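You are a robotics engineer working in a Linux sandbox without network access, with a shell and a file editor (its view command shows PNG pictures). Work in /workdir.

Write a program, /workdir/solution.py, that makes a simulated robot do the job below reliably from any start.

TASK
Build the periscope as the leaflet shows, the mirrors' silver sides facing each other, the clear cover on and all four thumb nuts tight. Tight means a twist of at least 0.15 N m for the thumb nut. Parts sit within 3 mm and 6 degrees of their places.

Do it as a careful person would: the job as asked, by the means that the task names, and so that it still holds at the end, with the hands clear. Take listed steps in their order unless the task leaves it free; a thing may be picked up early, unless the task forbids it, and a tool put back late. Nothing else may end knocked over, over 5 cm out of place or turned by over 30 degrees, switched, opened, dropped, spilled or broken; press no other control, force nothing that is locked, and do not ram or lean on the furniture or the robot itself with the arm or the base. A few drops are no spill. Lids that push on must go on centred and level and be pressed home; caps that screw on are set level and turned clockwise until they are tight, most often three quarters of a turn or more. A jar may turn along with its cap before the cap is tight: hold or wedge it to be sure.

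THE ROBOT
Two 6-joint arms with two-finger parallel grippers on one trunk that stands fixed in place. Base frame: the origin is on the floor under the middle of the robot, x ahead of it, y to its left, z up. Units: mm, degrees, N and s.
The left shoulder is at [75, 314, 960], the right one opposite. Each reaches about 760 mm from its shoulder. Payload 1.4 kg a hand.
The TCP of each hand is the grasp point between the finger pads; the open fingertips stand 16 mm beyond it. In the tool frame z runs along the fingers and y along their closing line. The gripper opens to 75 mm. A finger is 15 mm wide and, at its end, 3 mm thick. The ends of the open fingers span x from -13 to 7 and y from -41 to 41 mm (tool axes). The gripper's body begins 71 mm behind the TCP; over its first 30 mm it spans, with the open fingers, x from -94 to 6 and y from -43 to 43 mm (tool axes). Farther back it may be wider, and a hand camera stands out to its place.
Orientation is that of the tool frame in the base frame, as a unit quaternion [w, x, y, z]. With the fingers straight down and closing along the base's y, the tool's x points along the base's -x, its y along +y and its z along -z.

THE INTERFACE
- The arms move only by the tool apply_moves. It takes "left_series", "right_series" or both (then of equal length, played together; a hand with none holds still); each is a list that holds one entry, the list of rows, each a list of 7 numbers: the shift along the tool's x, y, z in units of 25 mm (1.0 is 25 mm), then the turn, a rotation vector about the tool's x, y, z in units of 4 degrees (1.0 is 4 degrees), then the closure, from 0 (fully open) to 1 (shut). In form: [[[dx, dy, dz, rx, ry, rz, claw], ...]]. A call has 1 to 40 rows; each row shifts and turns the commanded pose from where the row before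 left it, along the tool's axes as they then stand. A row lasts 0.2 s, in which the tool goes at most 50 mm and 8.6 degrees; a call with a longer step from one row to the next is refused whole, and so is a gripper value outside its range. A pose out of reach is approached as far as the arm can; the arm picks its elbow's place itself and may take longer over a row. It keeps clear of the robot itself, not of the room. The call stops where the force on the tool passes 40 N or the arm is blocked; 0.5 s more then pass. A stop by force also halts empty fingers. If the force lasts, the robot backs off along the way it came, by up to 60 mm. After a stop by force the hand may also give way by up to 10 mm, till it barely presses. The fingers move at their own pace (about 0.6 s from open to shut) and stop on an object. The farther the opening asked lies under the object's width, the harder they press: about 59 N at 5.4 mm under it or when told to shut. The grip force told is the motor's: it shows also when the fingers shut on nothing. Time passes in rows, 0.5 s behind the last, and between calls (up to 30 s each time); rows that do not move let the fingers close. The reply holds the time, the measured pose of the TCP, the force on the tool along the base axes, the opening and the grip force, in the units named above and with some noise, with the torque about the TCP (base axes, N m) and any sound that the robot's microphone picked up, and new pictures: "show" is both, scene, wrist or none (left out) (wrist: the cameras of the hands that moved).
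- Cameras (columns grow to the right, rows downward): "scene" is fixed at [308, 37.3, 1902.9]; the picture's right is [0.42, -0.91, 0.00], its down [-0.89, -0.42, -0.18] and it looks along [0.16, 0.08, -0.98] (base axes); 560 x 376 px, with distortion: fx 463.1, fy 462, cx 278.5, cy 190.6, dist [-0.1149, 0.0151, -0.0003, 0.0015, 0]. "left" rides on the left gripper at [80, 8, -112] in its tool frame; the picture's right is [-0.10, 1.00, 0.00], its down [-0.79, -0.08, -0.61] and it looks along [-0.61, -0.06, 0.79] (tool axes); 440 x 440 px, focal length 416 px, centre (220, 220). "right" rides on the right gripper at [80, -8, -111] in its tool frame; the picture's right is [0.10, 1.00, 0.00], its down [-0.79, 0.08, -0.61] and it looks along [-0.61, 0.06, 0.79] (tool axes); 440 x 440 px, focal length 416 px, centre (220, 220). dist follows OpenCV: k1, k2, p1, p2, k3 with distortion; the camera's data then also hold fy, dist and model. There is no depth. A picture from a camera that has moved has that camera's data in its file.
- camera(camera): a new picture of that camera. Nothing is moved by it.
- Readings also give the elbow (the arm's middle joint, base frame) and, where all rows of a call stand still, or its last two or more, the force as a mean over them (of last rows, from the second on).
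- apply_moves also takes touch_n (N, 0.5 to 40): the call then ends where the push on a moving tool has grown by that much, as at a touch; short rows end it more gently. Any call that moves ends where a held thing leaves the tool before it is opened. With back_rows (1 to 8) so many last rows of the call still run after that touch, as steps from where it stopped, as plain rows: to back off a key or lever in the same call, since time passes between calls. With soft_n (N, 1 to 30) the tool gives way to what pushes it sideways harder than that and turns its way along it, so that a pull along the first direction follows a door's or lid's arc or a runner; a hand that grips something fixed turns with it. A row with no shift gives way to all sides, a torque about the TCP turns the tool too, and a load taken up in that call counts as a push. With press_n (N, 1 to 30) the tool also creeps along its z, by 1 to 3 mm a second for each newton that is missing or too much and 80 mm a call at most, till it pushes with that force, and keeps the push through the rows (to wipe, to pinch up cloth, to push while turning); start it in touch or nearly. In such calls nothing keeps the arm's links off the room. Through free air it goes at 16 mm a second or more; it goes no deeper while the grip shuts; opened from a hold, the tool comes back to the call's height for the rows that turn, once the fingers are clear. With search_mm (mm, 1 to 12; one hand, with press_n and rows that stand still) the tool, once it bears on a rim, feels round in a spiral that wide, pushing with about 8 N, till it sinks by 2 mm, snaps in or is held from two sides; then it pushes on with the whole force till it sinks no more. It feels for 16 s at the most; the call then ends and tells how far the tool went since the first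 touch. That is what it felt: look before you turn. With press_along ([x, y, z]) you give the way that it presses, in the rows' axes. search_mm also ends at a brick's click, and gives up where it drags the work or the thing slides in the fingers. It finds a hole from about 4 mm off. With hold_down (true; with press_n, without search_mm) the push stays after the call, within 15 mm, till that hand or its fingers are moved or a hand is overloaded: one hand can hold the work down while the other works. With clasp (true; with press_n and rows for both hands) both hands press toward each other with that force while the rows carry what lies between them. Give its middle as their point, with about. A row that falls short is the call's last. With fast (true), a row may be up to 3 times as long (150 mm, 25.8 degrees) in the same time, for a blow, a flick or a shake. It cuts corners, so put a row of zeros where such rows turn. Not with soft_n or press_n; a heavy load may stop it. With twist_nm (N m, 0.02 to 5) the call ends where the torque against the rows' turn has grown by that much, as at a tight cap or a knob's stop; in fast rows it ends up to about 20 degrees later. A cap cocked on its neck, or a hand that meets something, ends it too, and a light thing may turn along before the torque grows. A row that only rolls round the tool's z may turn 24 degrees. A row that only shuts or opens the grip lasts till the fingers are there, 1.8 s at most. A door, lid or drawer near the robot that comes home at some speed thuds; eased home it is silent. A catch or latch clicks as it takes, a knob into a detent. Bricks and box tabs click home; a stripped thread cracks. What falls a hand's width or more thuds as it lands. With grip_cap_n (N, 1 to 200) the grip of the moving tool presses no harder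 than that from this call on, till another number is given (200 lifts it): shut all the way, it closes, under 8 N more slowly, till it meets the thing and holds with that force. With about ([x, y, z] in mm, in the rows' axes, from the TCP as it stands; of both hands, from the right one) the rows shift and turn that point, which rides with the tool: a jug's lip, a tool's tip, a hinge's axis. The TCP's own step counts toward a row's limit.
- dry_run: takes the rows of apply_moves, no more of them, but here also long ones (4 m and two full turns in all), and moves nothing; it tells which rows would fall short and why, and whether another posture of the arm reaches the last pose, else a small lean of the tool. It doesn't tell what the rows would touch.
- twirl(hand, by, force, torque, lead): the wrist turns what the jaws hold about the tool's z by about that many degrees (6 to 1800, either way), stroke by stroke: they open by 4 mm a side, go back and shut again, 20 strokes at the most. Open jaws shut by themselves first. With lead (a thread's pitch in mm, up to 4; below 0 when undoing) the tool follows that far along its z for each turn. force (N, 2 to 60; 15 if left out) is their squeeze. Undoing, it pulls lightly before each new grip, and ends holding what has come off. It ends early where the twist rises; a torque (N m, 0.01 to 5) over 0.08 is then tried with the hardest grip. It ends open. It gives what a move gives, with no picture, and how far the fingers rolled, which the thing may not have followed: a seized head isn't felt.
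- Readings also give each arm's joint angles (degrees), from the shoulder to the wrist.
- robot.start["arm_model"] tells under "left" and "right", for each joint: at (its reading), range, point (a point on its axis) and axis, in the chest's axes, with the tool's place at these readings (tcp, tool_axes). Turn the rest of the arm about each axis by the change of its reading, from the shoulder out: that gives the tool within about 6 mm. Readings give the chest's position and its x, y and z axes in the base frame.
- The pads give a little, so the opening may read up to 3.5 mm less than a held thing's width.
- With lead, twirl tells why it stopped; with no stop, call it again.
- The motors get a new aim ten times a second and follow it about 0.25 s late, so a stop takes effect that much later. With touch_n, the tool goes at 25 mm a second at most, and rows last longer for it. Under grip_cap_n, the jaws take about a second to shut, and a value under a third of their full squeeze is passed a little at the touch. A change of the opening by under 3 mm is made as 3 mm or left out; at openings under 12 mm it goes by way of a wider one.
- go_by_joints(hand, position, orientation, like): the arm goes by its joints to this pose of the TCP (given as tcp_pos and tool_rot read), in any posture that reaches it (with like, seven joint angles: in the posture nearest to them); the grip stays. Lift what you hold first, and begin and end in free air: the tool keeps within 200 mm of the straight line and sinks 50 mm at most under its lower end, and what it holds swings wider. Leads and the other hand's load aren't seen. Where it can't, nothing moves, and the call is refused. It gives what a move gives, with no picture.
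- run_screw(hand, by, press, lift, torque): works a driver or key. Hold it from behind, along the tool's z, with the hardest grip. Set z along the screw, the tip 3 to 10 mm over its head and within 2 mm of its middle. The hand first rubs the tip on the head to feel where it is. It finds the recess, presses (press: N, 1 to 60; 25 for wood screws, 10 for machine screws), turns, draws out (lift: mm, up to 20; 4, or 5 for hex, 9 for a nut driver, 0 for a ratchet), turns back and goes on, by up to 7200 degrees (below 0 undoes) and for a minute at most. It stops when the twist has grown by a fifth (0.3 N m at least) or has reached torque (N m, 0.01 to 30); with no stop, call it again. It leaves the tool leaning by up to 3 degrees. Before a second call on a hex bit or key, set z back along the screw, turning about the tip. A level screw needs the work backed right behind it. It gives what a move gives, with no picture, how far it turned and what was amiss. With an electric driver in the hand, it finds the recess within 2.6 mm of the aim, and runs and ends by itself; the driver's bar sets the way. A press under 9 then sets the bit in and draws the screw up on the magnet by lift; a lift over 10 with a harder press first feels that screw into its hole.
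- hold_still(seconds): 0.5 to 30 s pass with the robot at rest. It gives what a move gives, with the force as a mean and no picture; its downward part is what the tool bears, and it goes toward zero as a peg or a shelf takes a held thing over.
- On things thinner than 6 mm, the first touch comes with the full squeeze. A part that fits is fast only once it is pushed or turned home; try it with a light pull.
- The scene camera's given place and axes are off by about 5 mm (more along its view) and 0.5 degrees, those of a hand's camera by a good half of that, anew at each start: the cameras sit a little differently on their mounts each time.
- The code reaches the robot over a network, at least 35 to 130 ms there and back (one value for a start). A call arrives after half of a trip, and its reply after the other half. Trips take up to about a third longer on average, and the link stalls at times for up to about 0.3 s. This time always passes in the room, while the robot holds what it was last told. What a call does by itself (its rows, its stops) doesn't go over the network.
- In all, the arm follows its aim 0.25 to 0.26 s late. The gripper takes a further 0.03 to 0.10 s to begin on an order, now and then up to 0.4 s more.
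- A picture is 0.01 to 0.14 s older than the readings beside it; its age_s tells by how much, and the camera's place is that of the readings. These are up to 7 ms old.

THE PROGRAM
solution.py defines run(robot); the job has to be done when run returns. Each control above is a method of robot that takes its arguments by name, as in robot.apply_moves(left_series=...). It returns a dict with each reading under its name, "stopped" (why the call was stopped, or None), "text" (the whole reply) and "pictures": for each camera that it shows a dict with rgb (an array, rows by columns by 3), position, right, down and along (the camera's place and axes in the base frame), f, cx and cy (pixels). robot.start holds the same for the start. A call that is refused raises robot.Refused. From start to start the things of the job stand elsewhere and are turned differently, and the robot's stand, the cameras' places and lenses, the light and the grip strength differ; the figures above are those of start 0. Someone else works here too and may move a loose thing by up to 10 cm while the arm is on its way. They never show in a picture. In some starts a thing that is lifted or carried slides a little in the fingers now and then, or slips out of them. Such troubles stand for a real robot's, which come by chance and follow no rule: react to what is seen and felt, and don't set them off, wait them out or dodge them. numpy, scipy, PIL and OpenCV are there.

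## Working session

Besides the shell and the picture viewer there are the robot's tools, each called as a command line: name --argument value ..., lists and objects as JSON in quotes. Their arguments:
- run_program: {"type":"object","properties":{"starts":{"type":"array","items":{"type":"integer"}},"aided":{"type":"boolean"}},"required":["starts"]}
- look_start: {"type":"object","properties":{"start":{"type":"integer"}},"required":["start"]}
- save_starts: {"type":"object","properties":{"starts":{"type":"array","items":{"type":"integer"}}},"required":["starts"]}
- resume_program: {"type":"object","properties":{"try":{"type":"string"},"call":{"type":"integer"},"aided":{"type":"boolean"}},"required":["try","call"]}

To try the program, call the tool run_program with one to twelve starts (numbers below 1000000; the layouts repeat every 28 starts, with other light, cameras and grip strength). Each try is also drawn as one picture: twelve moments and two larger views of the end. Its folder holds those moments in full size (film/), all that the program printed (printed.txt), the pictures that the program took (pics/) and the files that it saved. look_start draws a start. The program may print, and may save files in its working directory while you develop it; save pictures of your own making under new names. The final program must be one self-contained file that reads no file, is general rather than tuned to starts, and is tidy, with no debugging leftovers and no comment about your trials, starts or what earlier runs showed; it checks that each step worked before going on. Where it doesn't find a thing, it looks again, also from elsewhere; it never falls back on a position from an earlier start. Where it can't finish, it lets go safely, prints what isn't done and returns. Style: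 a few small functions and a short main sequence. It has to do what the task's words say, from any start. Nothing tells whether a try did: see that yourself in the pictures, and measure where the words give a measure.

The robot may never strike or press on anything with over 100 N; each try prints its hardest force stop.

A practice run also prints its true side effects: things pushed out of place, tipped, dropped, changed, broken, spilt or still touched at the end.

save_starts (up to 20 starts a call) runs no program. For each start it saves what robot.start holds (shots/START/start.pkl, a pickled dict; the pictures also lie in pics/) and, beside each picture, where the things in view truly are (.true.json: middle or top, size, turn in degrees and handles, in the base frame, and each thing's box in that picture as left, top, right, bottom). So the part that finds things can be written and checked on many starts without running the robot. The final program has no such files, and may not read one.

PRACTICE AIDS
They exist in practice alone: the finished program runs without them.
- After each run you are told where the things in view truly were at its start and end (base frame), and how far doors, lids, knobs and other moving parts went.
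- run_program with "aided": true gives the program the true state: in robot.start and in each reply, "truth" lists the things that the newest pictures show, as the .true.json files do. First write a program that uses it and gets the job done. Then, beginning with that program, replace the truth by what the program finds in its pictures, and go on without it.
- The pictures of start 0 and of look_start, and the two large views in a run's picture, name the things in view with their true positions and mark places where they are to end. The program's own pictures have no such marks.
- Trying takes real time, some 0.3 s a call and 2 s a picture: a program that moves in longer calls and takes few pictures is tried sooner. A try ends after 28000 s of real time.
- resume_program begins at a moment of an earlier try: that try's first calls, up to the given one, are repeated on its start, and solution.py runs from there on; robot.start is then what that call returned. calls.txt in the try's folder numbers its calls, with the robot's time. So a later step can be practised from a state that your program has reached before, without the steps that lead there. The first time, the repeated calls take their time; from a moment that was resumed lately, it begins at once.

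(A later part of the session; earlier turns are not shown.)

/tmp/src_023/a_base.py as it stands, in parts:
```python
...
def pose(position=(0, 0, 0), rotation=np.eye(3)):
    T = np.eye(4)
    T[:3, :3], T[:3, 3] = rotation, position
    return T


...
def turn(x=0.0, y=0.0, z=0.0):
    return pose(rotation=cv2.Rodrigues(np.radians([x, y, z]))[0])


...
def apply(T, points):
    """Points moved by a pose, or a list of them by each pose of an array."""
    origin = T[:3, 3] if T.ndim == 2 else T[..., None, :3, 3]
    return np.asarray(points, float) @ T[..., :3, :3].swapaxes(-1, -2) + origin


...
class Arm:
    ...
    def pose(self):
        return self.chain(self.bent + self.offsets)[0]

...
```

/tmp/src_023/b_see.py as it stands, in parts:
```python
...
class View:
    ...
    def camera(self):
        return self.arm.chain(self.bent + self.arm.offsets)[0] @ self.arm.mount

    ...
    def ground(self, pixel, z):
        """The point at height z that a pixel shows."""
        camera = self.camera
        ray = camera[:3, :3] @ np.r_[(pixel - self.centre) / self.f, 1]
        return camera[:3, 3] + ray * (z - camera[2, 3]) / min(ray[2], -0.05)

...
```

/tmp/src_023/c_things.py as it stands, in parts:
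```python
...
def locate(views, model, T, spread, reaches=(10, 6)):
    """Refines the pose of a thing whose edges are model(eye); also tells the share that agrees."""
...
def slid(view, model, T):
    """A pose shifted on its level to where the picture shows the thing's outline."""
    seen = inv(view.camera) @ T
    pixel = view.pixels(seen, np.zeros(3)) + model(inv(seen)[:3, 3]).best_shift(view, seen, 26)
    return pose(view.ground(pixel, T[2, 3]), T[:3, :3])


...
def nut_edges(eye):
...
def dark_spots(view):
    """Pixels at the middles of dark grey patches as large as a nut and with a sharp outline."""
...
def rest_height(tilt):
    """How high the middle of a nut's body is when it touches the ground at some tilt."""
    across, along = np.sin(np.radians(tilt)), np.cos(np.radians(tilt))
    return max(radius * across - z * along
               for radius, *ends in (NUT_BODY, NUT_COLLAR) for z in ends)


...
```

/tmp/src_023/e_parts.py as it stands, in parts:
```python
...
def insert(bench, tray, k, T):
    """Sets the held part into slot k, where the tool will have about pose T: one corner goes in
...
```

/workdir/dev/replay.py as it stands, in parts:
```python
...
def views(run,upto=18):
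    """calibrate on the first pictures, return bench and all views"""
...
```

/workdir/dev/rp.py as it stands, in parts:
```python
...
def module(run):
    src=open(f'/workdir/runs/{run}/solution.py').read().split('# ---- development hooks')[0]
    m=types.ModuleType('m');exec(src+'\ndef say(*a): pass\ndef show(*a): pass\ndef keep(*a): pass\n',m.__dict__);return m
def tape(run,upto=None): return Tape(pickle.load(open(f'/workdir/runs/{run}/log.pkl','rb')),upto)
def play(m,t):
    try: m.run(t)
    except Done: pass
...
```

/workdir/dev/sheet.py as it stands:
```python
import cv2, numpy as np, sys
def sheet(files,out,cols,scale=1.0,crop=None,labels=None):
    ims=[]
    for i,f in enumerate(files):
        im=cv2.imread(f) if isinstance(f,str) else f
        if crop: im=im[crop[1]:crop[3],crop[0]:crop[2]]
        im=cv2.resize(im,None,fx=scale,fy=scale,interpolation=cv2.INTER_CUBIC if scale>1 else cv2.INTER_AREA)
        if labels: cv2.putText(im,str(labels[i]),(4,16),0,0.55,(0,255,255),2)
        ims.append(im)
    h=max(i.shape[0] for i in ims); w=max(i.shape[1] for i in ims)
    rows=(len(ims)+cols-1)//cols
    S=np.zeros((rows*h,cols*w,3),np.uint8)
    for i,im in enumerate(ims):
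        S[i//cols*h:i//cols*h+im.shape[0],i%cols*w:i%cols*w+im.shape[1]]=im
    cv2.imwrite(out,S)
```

```bash
cd /workdir; ls runs/023_start115/ | grep -E '^o1[0-4]' | tr '\n' ' '; tail -3 runs/023_start115/calls2.txt | cut -c1-200;  awk '$1>=1450 && $1<=1483' runs/023_start115/calls2.txt | cut -c1-170; cat dev/hook.py
```

```text
o1005_board.jpg o1008_board.jpg o1008_loc.jpg o1024_board.jpg o1024_loc.jpg o1037_board.jpg o1037_loc.jpg o1050_board.jpg o1050_loc.jpg o1072_board.jpg o1075_board.jpg o1075_loc.jpg o1095_board.jpg o1102_board.jpg o1105_board.jpg o1109_board.jpg o1112_board.jpg o1115_board.jpg o1119_board.jpg o1122_board.jpg o1125_board.jpg o1125_loc.jpg o1140_board.jpg o1147_board.jpg o1150_board.jpg o1154_board.jpg o1157_board.jpg o1160_board.jpg o1160_loc.jpg o1176_board.jpg o1176_loc.jpg o1192_board.jpg o1192_loc.jpg o1217_board.jpg o1220_board.jpg o1220_loc.jpg o1235_board.jpg o1235_loc.jpg o1249_board.jpg o1249_loc.jpg o1263_board.jpg o1263_loc.jpg o1278_board.jpg o1281_board.jpg o1281_loc.jpg o1295_board.jpg o1298_board.jpg o1298_loc.jpg o1317_board.jpg o1320_board.jpg o1320_loc.jpg o1335_board.jpg o1335_loc.jpg o1348_board.jpg o1348_loc.jpg o1361_board.jpg o1361_loc.jpg o1374_board.jpg o1374_loc.jpg o1393_board.jpg o1396_board.jpg o1396_loc.jpg o1426_board.jpg o1426_loc.jpg o1451_board.jpg o1451_loc.jpg o1472_board.jpg o1479_board.jpg o1482_board.jpg o1482_loc.jpg o1489_board.jpg o1492_board.jpg o1492_loc.jpg o1499_board.jpg 1515 2284.0 apply_moves r {} [426.2, -210.9, 910.8] F [-1.1, -0.1, -1.8] M [-0.01, -0.04, 0.01] op 54.0 0.2  
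1516 2285.2 apply_moves r {'grip_cap_n': 200} [426.0, -211.4, 911.1] F [-0.1, 0.9, -1.5] M [0.01, -0.04, 0.01] op 75.0 0.1  
1517 2289.7 apply_moves r {} [209.7, -350.9, 991.4] F [1.4, -0.9, 0.0] M [-0.04, 0.01, -0.01] op 75.0 0.0  
1452 2211.9 apply_moves r {'grip_cap_n': 25} [430.2, -186.3, 835.7] F [-2.4, -1.8, 0.3] M [-0.09, -0.08, 0.06] op 25.1 24.8  
1453 2213.0 apply_moves r {} [430.3, -186.8, 835.4] F [-4.9, -1.8, -0.1] M [0.09, -0.22, 0.16] op 25.1 24.8  
1454 2213.9 apply_moves r {} [430.4, -186.6, 835.3] F [-3.9, -1.2, 0.1] M [0.05, 0.15, 0.07] op 24.8 23.7  
1455 2215.1 apply_moves r {} [430.6, -185.9, 834.7] F [-3.6, -1.6, 0.5] M [-0.01, 0.01, 0.25] op 24.9 24.8  
1456 2215.9 apply_moves r {} [430.6, -186.1, 834.6] F [-3.9, -1.2, 0.5] M [-0.03, 0.0, 0.2] op 25.1 25.2  
1457 2216.8 apply_moves r {} [430.5, -186.6, 834.5] F [-3.4, -1.2, 0.5] M [-0.01, 0.08, 0.2] op 24.9 24.7  
1458 2217.7 apply_moves r {} [430.3, -186.4, 834.4] F [-2.2, -2.1, 0.5] M [0.08, 0.16, 0.13] op 24.8 24.3  
1459 2218.5 apply_moves r {} [430.6, -186.3, 834.1] F [-3.2, -2.0, 0.7] M [0.02, -0.01, 0.1] op 24.6 22.4  
1460 2219.9 apply_moves r {} [430.6, -186.1, 833.2] F [-1.9, -0.1, 0.9] M [-0.01, -0.03, 0.23] op 25.1 25.3  
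1461 2220.8 apply_moves r {} [430.7, -185.9, 833.0] F [-4.3, -1.8, 0.3] M [0.03, 0.06, 0.2] op 25.1 25.6  
1462 2221.6 apply_moves r {} [430.7, -185.8, 833.0] F [-2.4, -1.3, 0.2] M [0.13, 0.11, 0.14] op 24.9 23.7  
1463 2222.4 apply_moves r {} [430.5, -185.5, 832.9] F [-4.7, -2.9, 0.4] M [0.05, 0.02, 0.11] op 24.6 22.9  
1464 2223.7 apply_moves r {} [432.8, -186.5, 832.3] F [1.4, -0.4, 4.4] M [0.17, 0.05, 0.24] op 24.9 24.6  
1465 2224.5 apply_moves r {} [433.6, -186.0, 832.1] F [5.2, 0.7, 4.7] M [-0.01, 0.1, 0.11] op 24.4 22.0  
1466 2226.3 apply_moves r {} [432.5, -187.6, 831.6] F [5.5, -1.1, 2.3] M [0.04, 0.06, -0.03] op 22.4 23.8  
1467 2227.7 apply_moves r {} [433.1, -188.2, 829.3] F [-0.9, -1.8, 0.4] M [-0.02, 0.01, 0.04] op 2.9 0.7 stopped in row 3 (right hand): the held thing left the tool; the 
1468 2228.7 apply_moves r {} [432.0, -187.8, 829.3] F [6.3, -1.1, 1.6] M [0.04, 0.05, 0.05] op 0.0 39.1  
1469 2230.4 apply_moves r {'grip_cap_n': 200} [433.0, -188.7, 828.9] F [-0.3, 0.2, 0.5] M [0.0, -0.07, -0.03] op 36.0 0.0  
1470 2235.2 apply_moves r {} [426.9, -179.8, 835.6] F [2.7, 4.7, 1.9] M [0.04, 0.03, -0.06] op 36.1 0.4  
1473 2238.8 apply_moves l {'grip_cap_n': 200} [214.8, 346.2, 988.0] F [-0.1, -0.8, -0.1] M [0.01, 0.02, -0.01] op 74.8 0.1  
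1474 2240.0 apply_moves r {'grip_cap_n': 200} [427.6, -182.8, 835.6] F [3.2, 2.2, -0.6] M [-0.01, 0.03, -0.04] op 50.1 0.2  
1475 2241.6 apply_moves r {} [429.2, -185.7, 913.8] F [0.2, -0.3, -1.1] M [0.07, -0.03, 0.01] op 50.0 0.1  
1476 2242.9 apply_moves r {'grip_cap_n': 200} [428.8, -185.9, 914.4] F [3.0, 1.6, 0.5] M [0.05, 0.02, 0.0] op 75.0 0.1  
1477 2244.5 apply_moves r {} [427.2, -212.1, 886.2] F [3.4, 1.3, -0.3] M [0.0, 0.08, 0.04] op 40.0 0.0  
1480 2247.1 apply_moves r {} [425.6, -213.1, 855.6] F [-0.4, 0.1, 1.6] M [-0.01, 0.03, -0.02] op 40.0 0.1  
1483 2249.6 apply_moves l {'grip_cap_n': 200} [214.9, 346.2, 988.0] F [-0.8, -0.2, -0.6] M [0.03, -0.01, 0.04] op 74.8 0.0  
# ---- development hooks
import pickle as _pk, time as _time, traceback as _tb
np.set_printoptions(precision=2,suppress=True,linewidth=220)
_LOG=[];_OUT=[];_LAST=[];_N=[0]
def say(*a):
    with open('dbg.txt','a') as f: print(f'[{_N[0]}]',*a,file=f)
class _Rob:
    def __init__(s,r): s._r=r;s.start=r.start;s.Refused=r.Refused;_LOG.append(('start',{},r.start))
    def __getattr__(s,n):
        def f(**k):
            r=getattr(s._r,n)(**k);_LOG.append((n,k,r));_N[0]+=1
            ex=[l for l in r['text'].split('\n') if not l.startswith(('left_','right_','time_s','chest','left joints allow','right joints allow','taken','stops so far'))]
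            sd=k.get('hand') or ('left' if 'left_series' in k else 'right' if 'right_series' in k else None)
            o={a:b for a,b in k.items() if 'series' not in a}
            if sd and sd+'_tcp_pos' in r: 
                with open('calls2.txt','a') as g: print(_N[0],r.get('time_s'),n,sd[0],o,r[sd+'_tcp_pos'],'F',r[sd+'_force'],'M',r[sd+'_wrist_torque'],'op',r[sd+'_opening'],r[sd+'_grasp_force'],r['stopped'] or '',ex or '',file=g)
            if ex or r['stopped']: say('  !',n,o,r['stopped'],ex)
            return r
        return f
def overlay(view,edges,T,txt='',s=1):
    im=np.uint8(np.where(np.isnan(view.clear),view.rgb*.8+[25,0,25],view.rgb))[:,:,::-1]
    im=cv2.resize(im,None,fx=s,fy=s,interpolation=cv2.INTER_CUBIC)
    if edges is not None and len(edges.rows):
        at,n=edges.drawn(view,T);f,g,iv=edges.seek(view.clear,at,n,2)
        for p,q,ok,i in zip(at,f,g,iv):
            if i: cv2.circle(im,tuple(np.round((p+.5)*s-.5).astype(int)),1 if s>1 else 0,(0,255,0) if ok and norm(p-q)<1.3 else (255,0,0),-1)
    im=im[::-1,::-1].copy();cv2.putText(im,txt,(4,16),0,.5,(0,255,255),1);return im
_fit=fit
def fit(view,edges,frame,*a,**k):
    o=_fit(view,edges,frame,*a,**k);_LAST[:]=[view,edges,frame(o[0]),o[2],o[3]];return o
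_measure=Bench.measure
def _m(self,view,tray,*a,**k):
    old=tray.place.copy();ok=_measure(self,view,tray,*a,**k)
    say('measure',view.arm.side[0],tray.name,ok,_LAST[3:],tray.place,'d',tray.place-old,'local',gap(tray.pose,tray.seen) if ok else '')
    cv2.imwrite(f'o{_N[0]:04d}_{tray.name}.jpg',overlay(*_LAST[:3],f'{_N[0]} {tray.name} {ok}'));return ok
Bench.measure=_m
def truth(r,name): return [t for t in r.get('truth',[]) if name in t['name']]
def guarded(main):
    def run(robot):
        try: main(_Rob(robot))
        except Exception:
            say(_tb.format_exc());print(_tb.format_exc()[-700:])
        _pk.dump(_LOG,open('log.pkl','wb'))
    return run
if 'run' in globals(): run=guarded(run)
def _wrap(name,fmt):
    f=globals()[name]
    def g(*a,**k):
        r=f(*a,**k);say(name,*fmt(r,*a,**k));return r
    globals()[name]=g
_wrap('route',lambda r,b,t,s:(t.name,None) if r is None else (t.name,len(r),r[0],r[-1]))
_wrap('grasp',lambda r,arm,T,*a:(arm.side[0],gap(T,arm.pose),arm.opening))
def show(view,edges,T,name):
    import copy;v=copy.copy(view);v.clear=v.rgb;cv2.imwrite(f'o{_N[0]:04d}_{name}.jpg',overlay(v,edges,T,str(_N[0]),2))
_wrap('insert',lambda r,b,t,k,T,*a:(r,t.name,k))
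_locate=locate
def locate(views,model,*a,**k):
    r=_locate(views,model,*a,**k)
    if len(views)==1: cv2.imwrite(f'o{_N[0]:04d}_loc.jpg',overlay(*_LAST[:3],f'{_N[0]} {r[1]:.2f}'))
    return r

_fn=find_nut
def find_nut(views,*a):
    T=_fn(views,*a);say('find_nut',None if T is None else (T[:3,3],T[:3,2]))
    v=views[-1];cv2.imwrite(f'o{_N[0]:04d}_nut.jpg',overlay(v,None if T is None else nut_edges(apply(inv(T),v.camera[:3,3])),None if T is None else inv(v.camera)@T,f'{_N[0]}'));return T
_AK=('claw','balance','given_mount','command');_TK=('filled','covered','nuts','seen');_BK=('spread','cover','pulled','mirror_turned','spots','tightened')
def keep(b,steps):
    D=dict(start=_LOG[0][2],state=b.state,left=len(steps),n=_N[0],b={k:getattr(b,k) for k in _BK},
      arms=[{k:getattr(a,k) for k in _AK} for a in(b.left,b.right)],trays=[{k:getattr(a,k) for k in _TK} for a in(b.board,b.rack,b.mat)])
    _pk.dump(D,open(f'state_{_N[0]:04d}.pkl','wb'));say('TIME',b.left.reply['time_s'],b.right.reply['time_s'],'real %.0f cpu %.0f'%(_time.time()-_T0,_time.process_time()))
_T0=_time.time()
def restore(robot,f):
    D=_pk.load(open(f,'rb'));now=robot.start;robot.start=D['start'];_LOG[0]=('start',{},D['start']);b=Bench(robot);b.state[:]=D['state'];_N[0]=D['n']
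    b.__dict__.update(D['b'])
    for o,d in zip((b.left,b.right,b.board,b.rack,b.mat),D['arms']+D['trays']): o.__dict__.update(d)
    for a in(b.left,b.right): a.take(now);a.command=a.reading
    return b,job()[-D['left']:] if D['left'] else []
```

```bash
cd /workdir; python - <<'E'
import sys;sys.path.insert(0,'dev')
from sheet import sheet
r='runs/023_start115/'
sheet([r+f for f in 'o1075_board.jpg o1095_board.jpg o1105_board.jpg o1451_board.jpg o1472_board.jpg o1479_board.jpg o1482_board.jpg o1482_loc.jpg o1492_board.jpg'.split()],'v/a.png',3,1)
E
```

```text
(no output)
```

View /workdir/v/a.png

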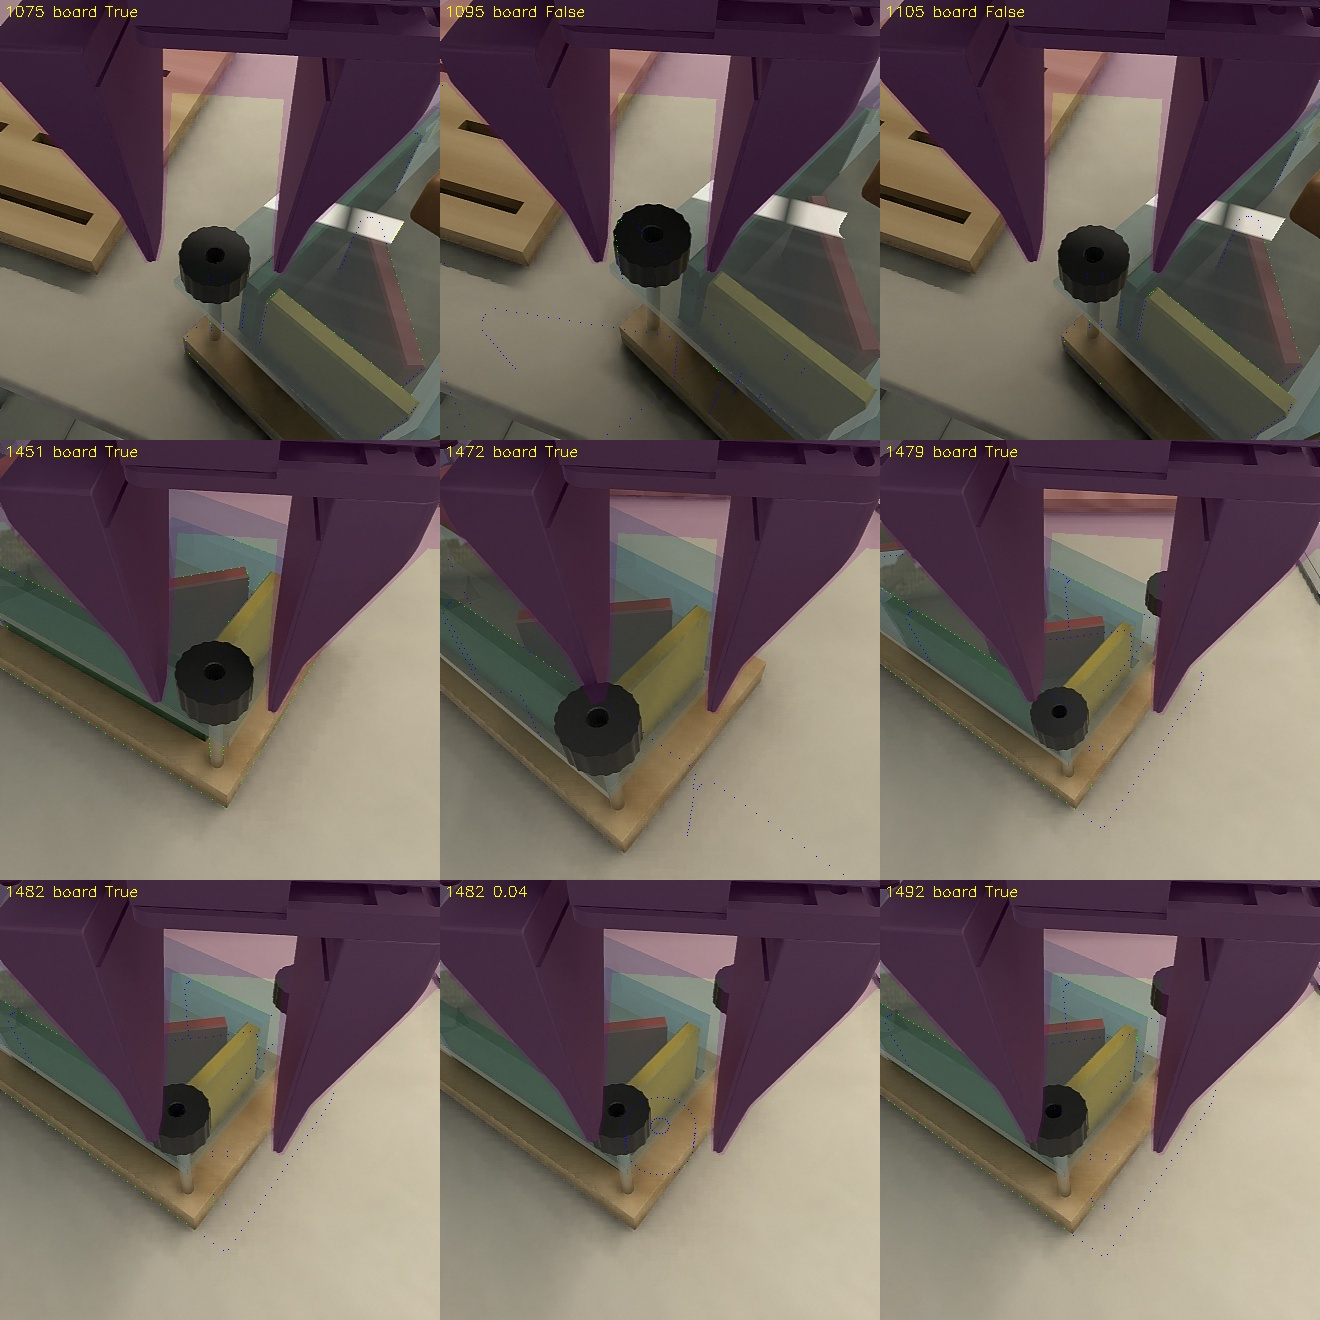

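```bash
cd /workdir; awk -F'[][]' '$2>=1451 && $2<=1495' runs/023_start115/dbg.txt | grep measure | cut -c1-170; python - <<'E'
import re,glob
for run in ['023_start115','023_start112','023_start101']:
    print(run);cur=[];out=[]
    for l in open(f'runs/{run}/dbg.txt'):
        m=re.match(r'\[(\d+)\] wind (\d+) (\S+)',l)
        if m: cur.append((int(m[2]),float(m[3])))
        elif cur and '!' not in l:
            print('  ',l[:7],' '.join(f'{k}:{int(t*100)}' for k,t in cur)[:200]);cur=[]
        if 'DONE tight' in l or 'FAILED' in l: print('  --',l[:60].strip())
E
```

```text
[1451] measure r board True [86, 98] [ 347.62  -83.03 -208.37] d [ 3.19 -1.05 -1.13] local [ 0.3   0.08  0.31  0.06 -0.   -0.05]
[1467]   ! apply_moves {} stopped in row 3 (right hand): the held thing left the tool; the commanded pose is now the measured one ['stopped in row 3 (right hand): the hel
[1472] measure r board True [16, 101] [ 356.45  -96.68 -215.34] d [  8.84 -13.65  -6.97] local [-0.07 -0.07  0.13 -0.06  0.06  0.  ]
[1479] measure r board True [69, 173] [ 356.84  -96.95 -215.38] d [ 0.39 -0.27 -0.04] local [ 0.37 -0.42 -0.38 -0.11  0.   -0.05]
[1482] measure r board True [54, 142] [ 357.22  -97.32 -215.37] d [ 0.38 -0.37  0.01] local [ 0.68 -0.58 -0.75 -0.1  -0.08 -0.02]
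[1489] measure r board True [68, 175] [ 357.3   -97.4  -215.38] d [ 0.09 -0.08 -0.02] local [ 0.25 -0.32 -0.62 -0.09 -0.02 -0.03]
[1492] measure r board True [56, 145] [ 357.41  -97.41 -215.37] d [ 0.1  -0.01  0.02] local [ 0.51  0.01 -0.4  -0.01 -0.1   0.02]
023_start115
   [1024]  1:4 7:3 13:4 19:8 25:1 31:5 37:3 43:2
   [1037]  1:5 7:7 13:1 19:7 25:2 31:3 37:4 43:5
   [1050]  1:1 7:7 13:4 19:5 25:5 31:7 37:4 43:2
   [1069]  1:3 7:9 13:22 14:22 15:22 16:21 17:14 18:12 24:28 25:24 26:22 27:15 28:13 29:15 30:24 31:28
  -- [1069] DONE tightening the thumb nuts
   [1095]  1:7 7:6 13:5 19:5 25:2 31:4 37:1 43:3
  -- [1095] FAILED tighten_nut () the nut does not go down, or th
   [1140]  1:6 7:5 13:6 19:10 25:4 31:5 37:7 43:4
  -- [1140] FAILED tighten_nut () the nut does not go down, or th
   [1176]  1:4 7:3 13:6 19:5 25:6 31:0 37:8 43:6
   [1192]  1:8 7:5 13:5 19:8 25:13 26:7 32:13 33:11 39:8 45:14
   [1214]  1:9 7:18 8:16 9:13 10:18 11:18 12:14 13:22 14:22 15:20 16:23 17:20 18:21 19:18 20:23 21:27 22:28 23:28
  -- [1214] DONE tightening the thumb nuts
   [1235]  1:4 7:9 13:4 19:5 25:6 31:5 37:-2 43:2
   [1249]  1:1 7:3 13:3 19:6 25:1 31:3 37:5 43:5
   [1263]  1:6 7:7 13:4 19:2 25:3 31:4 37:2 43:3
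   [1275]  1:9 7:15 8:17 9:20 10:24 11:28 12:28 13:33
  -- [1275] DONE tightening the thumb nuts
   [1292]  1:16 2:12 8:28 9:33 10:36
  -- [1292] DONE tightening the thumb nuts
   [1314]  1:13 2:25 3:24 4:28 5:27 6:24 7:17 8:18 9:13 10:9 16:24
  -- [1314] DONE tightening the thumb nuts
   [1335]  1:3 7:5 13:5 19:5 25:5 31:6 37:6 43:5
   [1348]  1:10 7:4 13:7 19:5 25:4 31:4 37:5 43:10
   [1361]  1:2 7:5 13:4 19:3 25:4 31:8 37:4 43:5
   [1374]  1:2 7:4 13:2 19:-3 25:7 31:5 37:1 43:5
   [1390]  1:3 7:8 13:19 14:13 15:21 16:17 17:19 18:20 19:16 20:8 26:31 27:27 28:31
  -- [1390] DONE tightening the thumb nuts
   [1426]  1:7 7:24 8:17 9:18 10:-1 16:25 17:26 18:16 19:12 25:24 26:20 27:14 28:12 34:24 35:20 36:16 37:16 38:9 44:25
   [1451]  1:13 2:4 8:20 9:19 10:15 11:9 17:24 18:24 19:20 20:11 26:21 27:13 28:12 34:24 35:21 36:21 37:22 38:14 39:12 45:27
   [1472]  1:16 2:7 8:25 9:20 10:20 11:13 12:10 18:23 19:20 20:14 21:11 27:24 28:11 34:-3 40:4 46:5
  -- [1472] FAILED tighten_nut () the nut does not go down, or th
  -- [1482] FAILED tighten_nut () the nut is not on its stud
  -- [1492] FAILED tighten_nut () the nut is not on its stud
  -- [1502] FAILED tighten_nut () the nut is not on its stud
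  -- [1512] FAILED tighten_nut () the nut is not on its stud
023_start112
   [1202]  1:5 7:9 13:8 19:6 25:9 31:3 37:10 43:0
   [1216]  1:5 7:6 13:0 19:4 25:5 31:5 37:3 43:3
   [1230]  1:4 7:4 13:0 19:2 25:-1 31:6 37:3 43:2
   [1244]  1:5 7:8 13:4 19:12 25:10 31:8 37:9 43:13
   [1256]  1:11 7:20 8:14 9:11 15:25 16:26 17:35 18:31
  -- [1256] DONE tightening the thumb nuts
   [1282]  1:7 7:2 13:5 19:7 25:5 31:1 37:3 43:5
   [1295]  1:5 7:0 13:4 19:4 25:3 31:6 37:5 43:10
   [1308]  1:3 7:4 13:5 19:3 25:5 31:5 37:4 43:3
   [1328]  1:8 7:8 13:4 19:8 25:7 31:25 32:18 33:19 34:22 35:17 36:24 37:22 38:21 39:22 40:27 41:27 42:25
  -- [1328] DONE tightening the thumb nuts
   [1348]  1:30 2:30 3:31
  -- [1348] DONE tightening the thumb nuts
   [1367]  1:19 2:20 3:23 4:14 5:15 6:27 7:38
  -- [1367] DONE tightening the thumb nuts
   [1416]  1:7 7:10 13:7 19:2 25:8 31:10 37:12 43:13
   [1437]  1:8 7:11 13:9 19:20 20:18 21:19 22:15 23:18 24:19 25:21 26:24 27:30 28:22 29:27 30:18 31:24 32:26
  -- [1437] DONE tightening the thumb nuts
   [1461]  1:6 7:8 13:6 19:5 25:7 31:6 37:6 43:3
   [1475]  1:3 7:6 13:1 19:5 25:6 31:7 37:12 43:11
   [1486]  1:15 2:19 3:24 4:28 5:24 6:31 7:22
  -- [1486] DONE tightening the thumb nuts
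   [1512]  1:8 7:15 8:16 9:20 10:18 11:21 12:20 13:22 14:28 15:31 16:26 17:23
  -- [1512] DONE tightening the thumb nuts
   [1532]  1:17 2:12 8:30 9:25 10:33
  -- [1532] DONE tightening the thumb nuts
023_start101
   [1054]  1:3 7:7 13:5 19:7 25:5 31:5 37:4 43:2
   [1068]  1:3 7:5 13:4 19:5 25:4 31:5 37:4 43:6
   [1082]  1:2 7:6 13:1 19:4 25:5 31:7 37:7 43:8
   [1096]  1:8 7:4 13:9 19:7 25:5 31:4 37:5 43:6
   [1116]  1:1 7:8 13:8 19:11 25:17 26:15 27:13 28:14 29:21 30:19 31:22 32:22 33:26 34:26 35:24 36:33
  -- [1116] DONE tightening the thumb nuts
   [1153]  1:8 7:6 13:7 19:15 20:11 26:17 27:13 28:17 29:15 30:15 31:19 32:16 33:17 34:19 35:19 36:25 37:17 38:28 39:19 40:22 41:23 42:25
   [1166]  1:12 7:26 8:35 9:26 10:25
  -- [1166] DONE tightening the thumb nuts
   [1189]  1:5 7:7 13:7 19:3 25:7 31:4 37:5 43:9
   [1208]  1:6 7:6 13:7 19:6 25:5 31:2 37:6 43:6
   [1222]  1:1 7:5 13:9 19:5 25:6 31:6 37:6 43:10
   [1231]  1:10 7:20 8:12 14:33 15:37
  -- [1231] DONE tightening the thumb nuts
   [1246]  1:28 2:34 3:27
  -- [1246] DONE tightening the thumb nuts
   [1273]  1:5 7:8 13:6 19:7 25:5 31:9 37:4 43:7
   [1287]  1:5 7:5 13:7 19:3 25:6 31:6 37:7 43:6
  -- [1287] FAILED tighten_nut () the nut does not go down, or th
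   [1314]  1:3 7:3 13:9 19:8 25:16 26:15 27:19 28:24 29:25 30:28 31:24 32:31
  -- [1314] DONE tightening the thumb nuts
   [1338]  1:5 7:14 8:21 9:22 10:18 11:17 12:20 13:22 14:21 15:26 16:26 17:26 18:30
  -- [1338] DONE tightening the thumb nuts
   [1358]  1:9 7:24 8:20 9:16 10:26 11:28 12:28 13:38
  -- [1358] DONE tightening the thumb nuts
   [1381]  1:15 2:15 3:16 4:14 5:19 6:24 7:27 8:33 9:37
  -- [1381] DONE tightening the thumb nuts
```

```bash
cd /workdir; grep -E 'FAILED|spots|find_nut|DONE thumb' runs/023_start137/dbg.txt | cut -c1-200
```

```text
[480] spots [(520.0, -352.0, 5), (582.0, -332.0, 4), (468.0, -368.0, 5), (656.0, -328.0, 3), (766.0, -439.0, 2), (747.0, -479.0, 1)]
[483] find_nut (array([ 519.2 , -347.15,  756.9 ]), array([0., 0., 1.]))
[486] find_nut (array([ 518.01, -347.52,  758.5 ]), array([-0.,  0.,  1.]))
[592] DONE thumb nut 1
[644] spots [(582.0, -331.0, 4), (465.0, -367.0, 5), (657.0, -327.0, 3), (747.0, -478.0, 1), (759.0, -441.0, 1), (763.0, -401.0, 1)]
[647] find_nut (array([ 580.1 , -330.27,  761.08]), array([-0.,  0.,  1.]))
[650] find_nut (array([ 581.18, -329.01,  760.07]), array([0., 0., 1.]))
[749] DONE thumb nut 2
[764] spots [(465.0, -367.0, 5), (657.0, -328.0, 3), (769.0, -441.0, 2), (359.0, -325.0, 1), (748.0, -481.0, 1), (760.0, -400.0, 1)]
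[767] find_nut (array([ 470.92, -365.71,  752.55]), array([ 0.37, -0.56,  0.74]))
[770] find_nut (array([ 471.21, -365.48,  751.72]), array([ 0.37, -0.55,  0.74]))
[794] find_nut (array([ 412.85, -309.9 ,  763.38]), array([-0., -0.,  1.]))
[797] find_nut (array([ 412.52, -309.04,  762.84]), array([-0., -0.,  1.]))
[902] DONE thumb nut 3
[955] spots [(658.0, -328.0, 4), (359.0, -325.0, 1), (747.0, -479.0, 1), (764.0, -400.0, 1), (764.0, -441.0, 1)]
[958] find_nut None
[961] find_nut None
[965] find_nut None
[968] find_nut None
[971] find_nut None
[1013] spots [(656.0, -328.0, 5), (743.0, -477.0, 1), (766.0, -442.0, 1)]
[1016] find_nut None
[1019] find_nut None
[1022] find_nut None
[1022] FAILED fit_nut () no loose nut is to be seen
[1041] spots [(655.0, -328.0, 3), (767.0, -440.0, 2), (746.0, -480.0, 1), (765.0, -401.0, 1)]
[1044] find_nut None
[1047] find_nut None
[1050] find_nut None
[1053] find_nut None
[1095] spots [(656.0, -327.0, 5), (662.0, -387.0, 1), (745.0, -480.0, 1), (765.0, -442.0, 1)]
[1098] find_nut None
[1101] find_nut None
[1104] find_nut None
[1107] find_nut None
[1107] FAILED fit_nut () no loose nut is to be seen
[1126] spots [(655.0, -327.0, 3), (664.0, -384.0, 1), (744.0, -478.0, 1), (763.0, -399.0, 1), (766.0, -441.0, 1)]
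[1129] find_nut (array([ 643.82, -331.55,  752.33]), array([-0.76,  0.65, -0.  ]))
[1132] find_nut (array([ 654.84, -327.11,  750.4 ]), array([ 0.77, -0.63,  0.  ]))
[1155] find_nut (array([ 408.73, -311.9 ,  764.99]), array([ 0.24, -0.97, -0.  ]))
[1158] find_nut (array([ 409.24, -311.44,  764.73]), array([ 0.24, -0.97,  0.  ]))
[1182] find_nut (array([ 409.91, -305.57,  763.3 ]), array([-0., -0.,  1.]))
[1185] find_nut (array([ 410.05, -305.21,  762.9 ]), array([-0., -0.,  1.]))
[1287] DONE thumb nut 4
```

```bash
cd /workdir; python - <<'E'
import sys;sys.path.insert(0,'dev')
from sheet import sheet
r='runs/023_start137/'
sheet([r+f for f in 'o0958_nut.jpg o1016_nut.jpg o1044_nut.jpg o1098_nut.jpg o1129_nut.jpg o1132_nut.jpg'.split()],'v/a.png',3,1)
E
cat dev/rp.py; cat dev/r5.py; awk -F'[][]' '$2>=1280 && $2<=1295' runs/023_start101/dbg.txt | grep -v wind| cut -c1-170
```

```text
"""offline replay of a logged try with the program that made it"""
import sys,os,pickle,types,tempfile
import numpy as np
class Done(BaseException): pass
class Tape:
    Refused=type('Refused',(Exception,),{})
    def __init__(s,L,upto=None): s.L=L;s.start=L[0][2];s.i=0;s.upto=upto or len(L)-1
    def __getattr__(s,n):
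        def f(**k):
            s.i+=1
            if s.i>s.upto: raise Done
            assert s.L[s.i][0]==n,(s.i,n,s.L[s.i][0])
            return s.L[s.i][2]
        return f
def module(run):
    src=open(f'/workdir/runs/{run}/solution.py').read().split('# ---- development hooks')[0]
    m=types.ModuleType('m');exec(src+'\ndef say(*a): pass\ndef show(*a): pass\ndef keep(*a): pass\n',m.__dict__);return m
def tape(run,upto=None): return Tape(pickle.load(open(f'/workdir/runs/{run}/log.pkl','rb')),upto)
def play(m,t):
    try: m.run(t)
    except Done: pass
np.set_printoptions(precision=2,suppress=True,linewidth=200)
"""margins of the thresholds"""
from rp import *
import inspect,cv2
for run in sys.argv[1:]:
    m=module(run);t=tape(run);D=[];last=[]
    l0=m.locate;f0=m.fit;r0=m.Bench.register;fm=m.Bench.find_mount;rs=m.red_side;fc=m.find_cover
    def fit(*a,**k):
        o=f0(*a,**k);last[:]=o[2:];return o
    def locate(*a,**k):
        o=l0(*a,**k);D.append((sys._getframe(1).f_code.co_name,t.i,o[1]));return o
    def find_mount(s,v):
        o=fm(s,v);D.append(('mount',t.i,last[0]/last[1]));return o
    def red_side(view,T):
        side = np.sign(m.apply(m.inv(T), view.camera[:3, 3])[1])
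        face = [(x, side * 4, z) for x, z in m.product(range(-24, 25, 6), range(0, 22, 4))]
        D.append(('red',t.i,np.nanmean(m.sample(m.likeness(view, "mirror"), view.pixels(m.inv(view.camera) @ T, face)))));return rs(view,T)
    def register(s,view,tray,held=None,guess=None):
        o=r0(s,view,tray,held,guess);D.append(('reg %s %s %s %s'%(tray.name,'cov' if tray.covered else '','guess' if guess is not None else '','held' if held else ''),t.i,last[0]/max(last[1],1),last[0],o[0]>0));return o
    m.fit=fit;m.locate=locate;m.Bench.register=register;m.Bench.find_mount=find_mount;m.red_side=red_side
    try: play(m,t)
    except AssertionError as e: print('diverged',e)
    pickle.dump(D,open(f'/tmp/marg_{run}.pkl','wb'))
[1287] measure r board False [10, 75] [404.69  71.82  62.23] d [0. 0. 0.] local 
[1287] FAILED tighten_nut () the nut does not go down, or the board has moved
[1294] measure r board True [63, 153] [403.65  72.33  62.8 ] d [-1.03  0.51  0.57] local [-0.07  0.18  0.46  0.05 -0.01  0.03]
```

View /workdir/v/a.png

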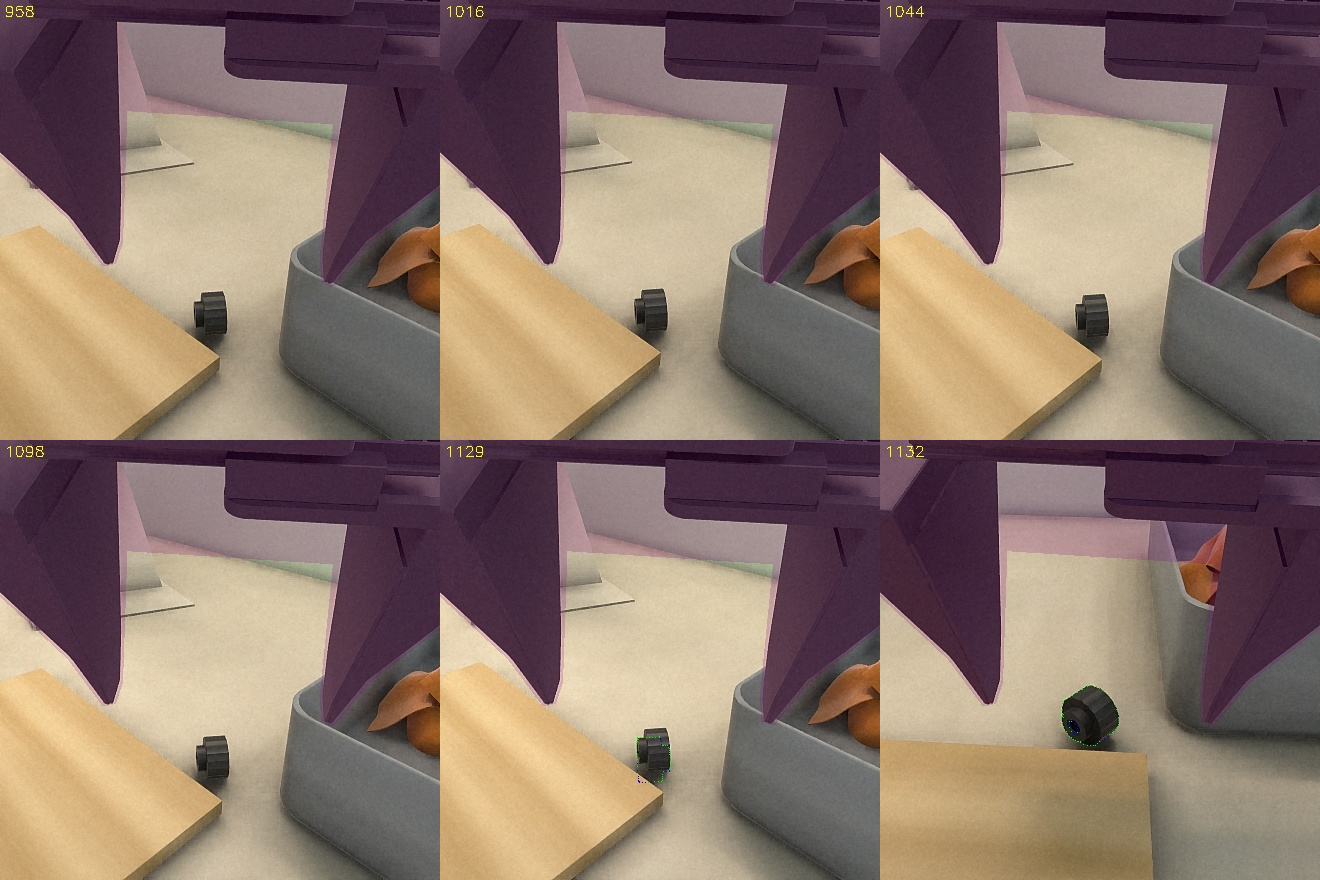

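```bash
cd /workdir/dev; cat > r6.py <<'E'
"""collect find_nut / measure inputs from replays"""
from rp import *
import cv2
run=sys.argv[1];m=module(run);t=tape(run,int(sys.argv[2]));f0=m.find_nut
def find_nut(views,pixel,grounds):
    o=f0(views,pixel,grounds)
    if t.i in (958,1016,1129):
        print(t.i,pixel,grounds,m.dark_spots(views[-1]))
        ways = [(90, h, [2, 5, 5, 15, 0.01]) for h in range(0,360,30)]
        for g in grounds:
            for tilt,h,sp in ways:
                T=m.pose(views[-1].ground(pixel,g+m.rest_height(tilt)))@m.turn(z=h)@m.turn(y=tilt)
                T1=m.slid(views[-1],m.nut_edges,T)
                T2,sh=m.locate(views,m.nut_edges,T1,[*sp,.01],(8,6))
                T3,sh3=m.locate(views,m.nut_edges,T,[*sp,.01],(8,6))
                print(g,h,T[:2,3],T1[:2,3],T2[:3,3],'%.2f'%sh,T3[:3,3],'%.2f'%sh3,len(m.nut_edges(m.apply(m.inv(T2),views[-1].camera[:3,3])).rows))
    return o
m.find_nut=find_nut;play(m,t)
E
time python r6.py 023_start137 960
```

```text
958 [229 113] [752.0, 740.0] [array([229, 113]), array([ 43, 147])]
752.0 0 [ 633.06 -345.93] [ 636.09 -348.96] [ 636.72 -346.69  765.29] 0.34 [ 634.93 -342.36  764.89] 0.30 87
752.0 30 [ 633.06 -345.93] [ 638.   -344.19] [ 637.81 -345.14  764.31] 0.30 [ 634.89 -343.01  764.78] 0.21 82
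752.0 60 [ 633.06 -345.93] [ 641.14 -342.74] [ 642.12 -342.72  764.24] 0.40 [ 633.9  -344.01  764.66] 0.29 81
752.0 90 [ 633.06 -345.93] [ 636.84 -340.76] [ 636.72 -340.98  764.97] 0.48 [ 636.36 -341.38  765.44] 0.42 85
752.0 120 [ 633.06 -345.93] [ 638.79 -340.4 ] [ 638.41 -340.16  764.32] 0.42 [ 633.95 -344.38  764.18] 0.41 72
752.0 150 [ 633.06 -345.93] [ 635.3  -339.21] [ 637.44 -337.79  764.5 ] 0.49 [ 632.82 -342.28  763.5 ] 0.53 92
752.0 180 [ 633.06 -345.93] [ 638.01 -339.62] [ 637.47 -338.65  763.45] 0.38 [ 635.07 -341.93  764.94] 0.38 85
752.0 210 [ 633.06 -345.93] [ 636.84 -336.12] [ 637.34 -336.68  764.81] 0.39 [ 636.28 -343.19  765.29] 0.32 77
752.0 240 [ 633.06 -345.93] [ 639.54 -345.74] [ 639.75 -345.69  764.75] 0.41 [ 636.27 -345.43  765.65] 0.39 74
752.0 270 [ 633.06 -345.93] [ 638.77 -344.97] [ 637.73 -344.95  764.79] 0.35 [ 636.59 -345.26  765.16] 0.39 84
752.0 300 [ 633.06 -345.93] [ 634.18 -344.85] [ 634.77 -343.53  764.54] 0.43 [ 634.22 -344.11  763.86] 0.40 70
752.0 330 [ 633.06 -345.93] [ 637.62 -341.53] [ 641.29 -340.09  764.02] 0.49 [ 636.72 -344.81  763.67] 0.65 93
740.0 0 [ 642.81 -336.9 ] [ 645.25 -339.35] [ 646.26 -337.06  751.99] 0.43 [ 644.01 -332.94  751.83] 0.35 87
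740.0 30 [ 642.81 -336.9 ] [ 641.56 -333.28] [ 642.73 -332.72  751.69] 0.38 [ 643.19 -333.04  752.07] 0.36 83
740.0 60 [ 642.81 -336.9 ] [ 643.2  -334.92] [ 641.87 -333.43  752.24] 0.38 [ 643.48 -335.35  752.09] 0.30 81
740.0 90 [ 642.81 -336.9 ] [ 644.81 -331.71] [ 645.67 -330.83  751.45] 0.46 [ 645.18 -333.38  753.36] 0.45 87
740.0 120 [ 642.81 -336.9 ] [ 642.38 -334.1 ] [ 643.43 -332.73  752.02] 0.58 [ 643.66 -333.59  752.72] 0.41 74
740.0 150 [ 642.81 -336.9 ] [ 642.38 -334.1 ] [ 643.28 -333.    752.39] 0.64 [ 643.05 -333.43  752.75] 0.65 73
740.0 180 [ 642.81 -336.9 ] [ 646.05 -330.49] [ 645.15 -329.63  753.8 ] 0.44 [ 644.09 -333.14  753.53] 0.33 84
740.0 210 [ 642.81 -336.9 ] [ 645.63 -327.58] [ 646.13 -327.71  753.04] 0.41 [ 644.37 -333.09  753.53] 0.37 77
740.0 240 [ 642.81 -336.9 ] [ 646.47 -338.2 ] [ 647.66 -338.55  752.75] 0.38 [ 645.4  -333.15  752.62] 0.38 74
740.0 270 [ 642.81 -336.9 ] [ 645.65 -337.38] [ 646.39 -337.51  751.82] 0.46 [ 645.88 -337.79  752.54] 0.39 84
740.0 300 [ 642.81 -336.9 ] [ 644.83 -336.56] [ 644.16 -336.48  752.69] 0.46 [ 642.84 -336.57  752.56] 0.48 69
740.0 330 [ 642.81 -336.9 ] [ 645.65 -337.38] [ 646.19 -336.55  752.87] 0.62 [ 645.74 -333.82  753.01] 0.46 89
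real	0m40.115s
user	0m40.401s
sys	0m0.430s
```

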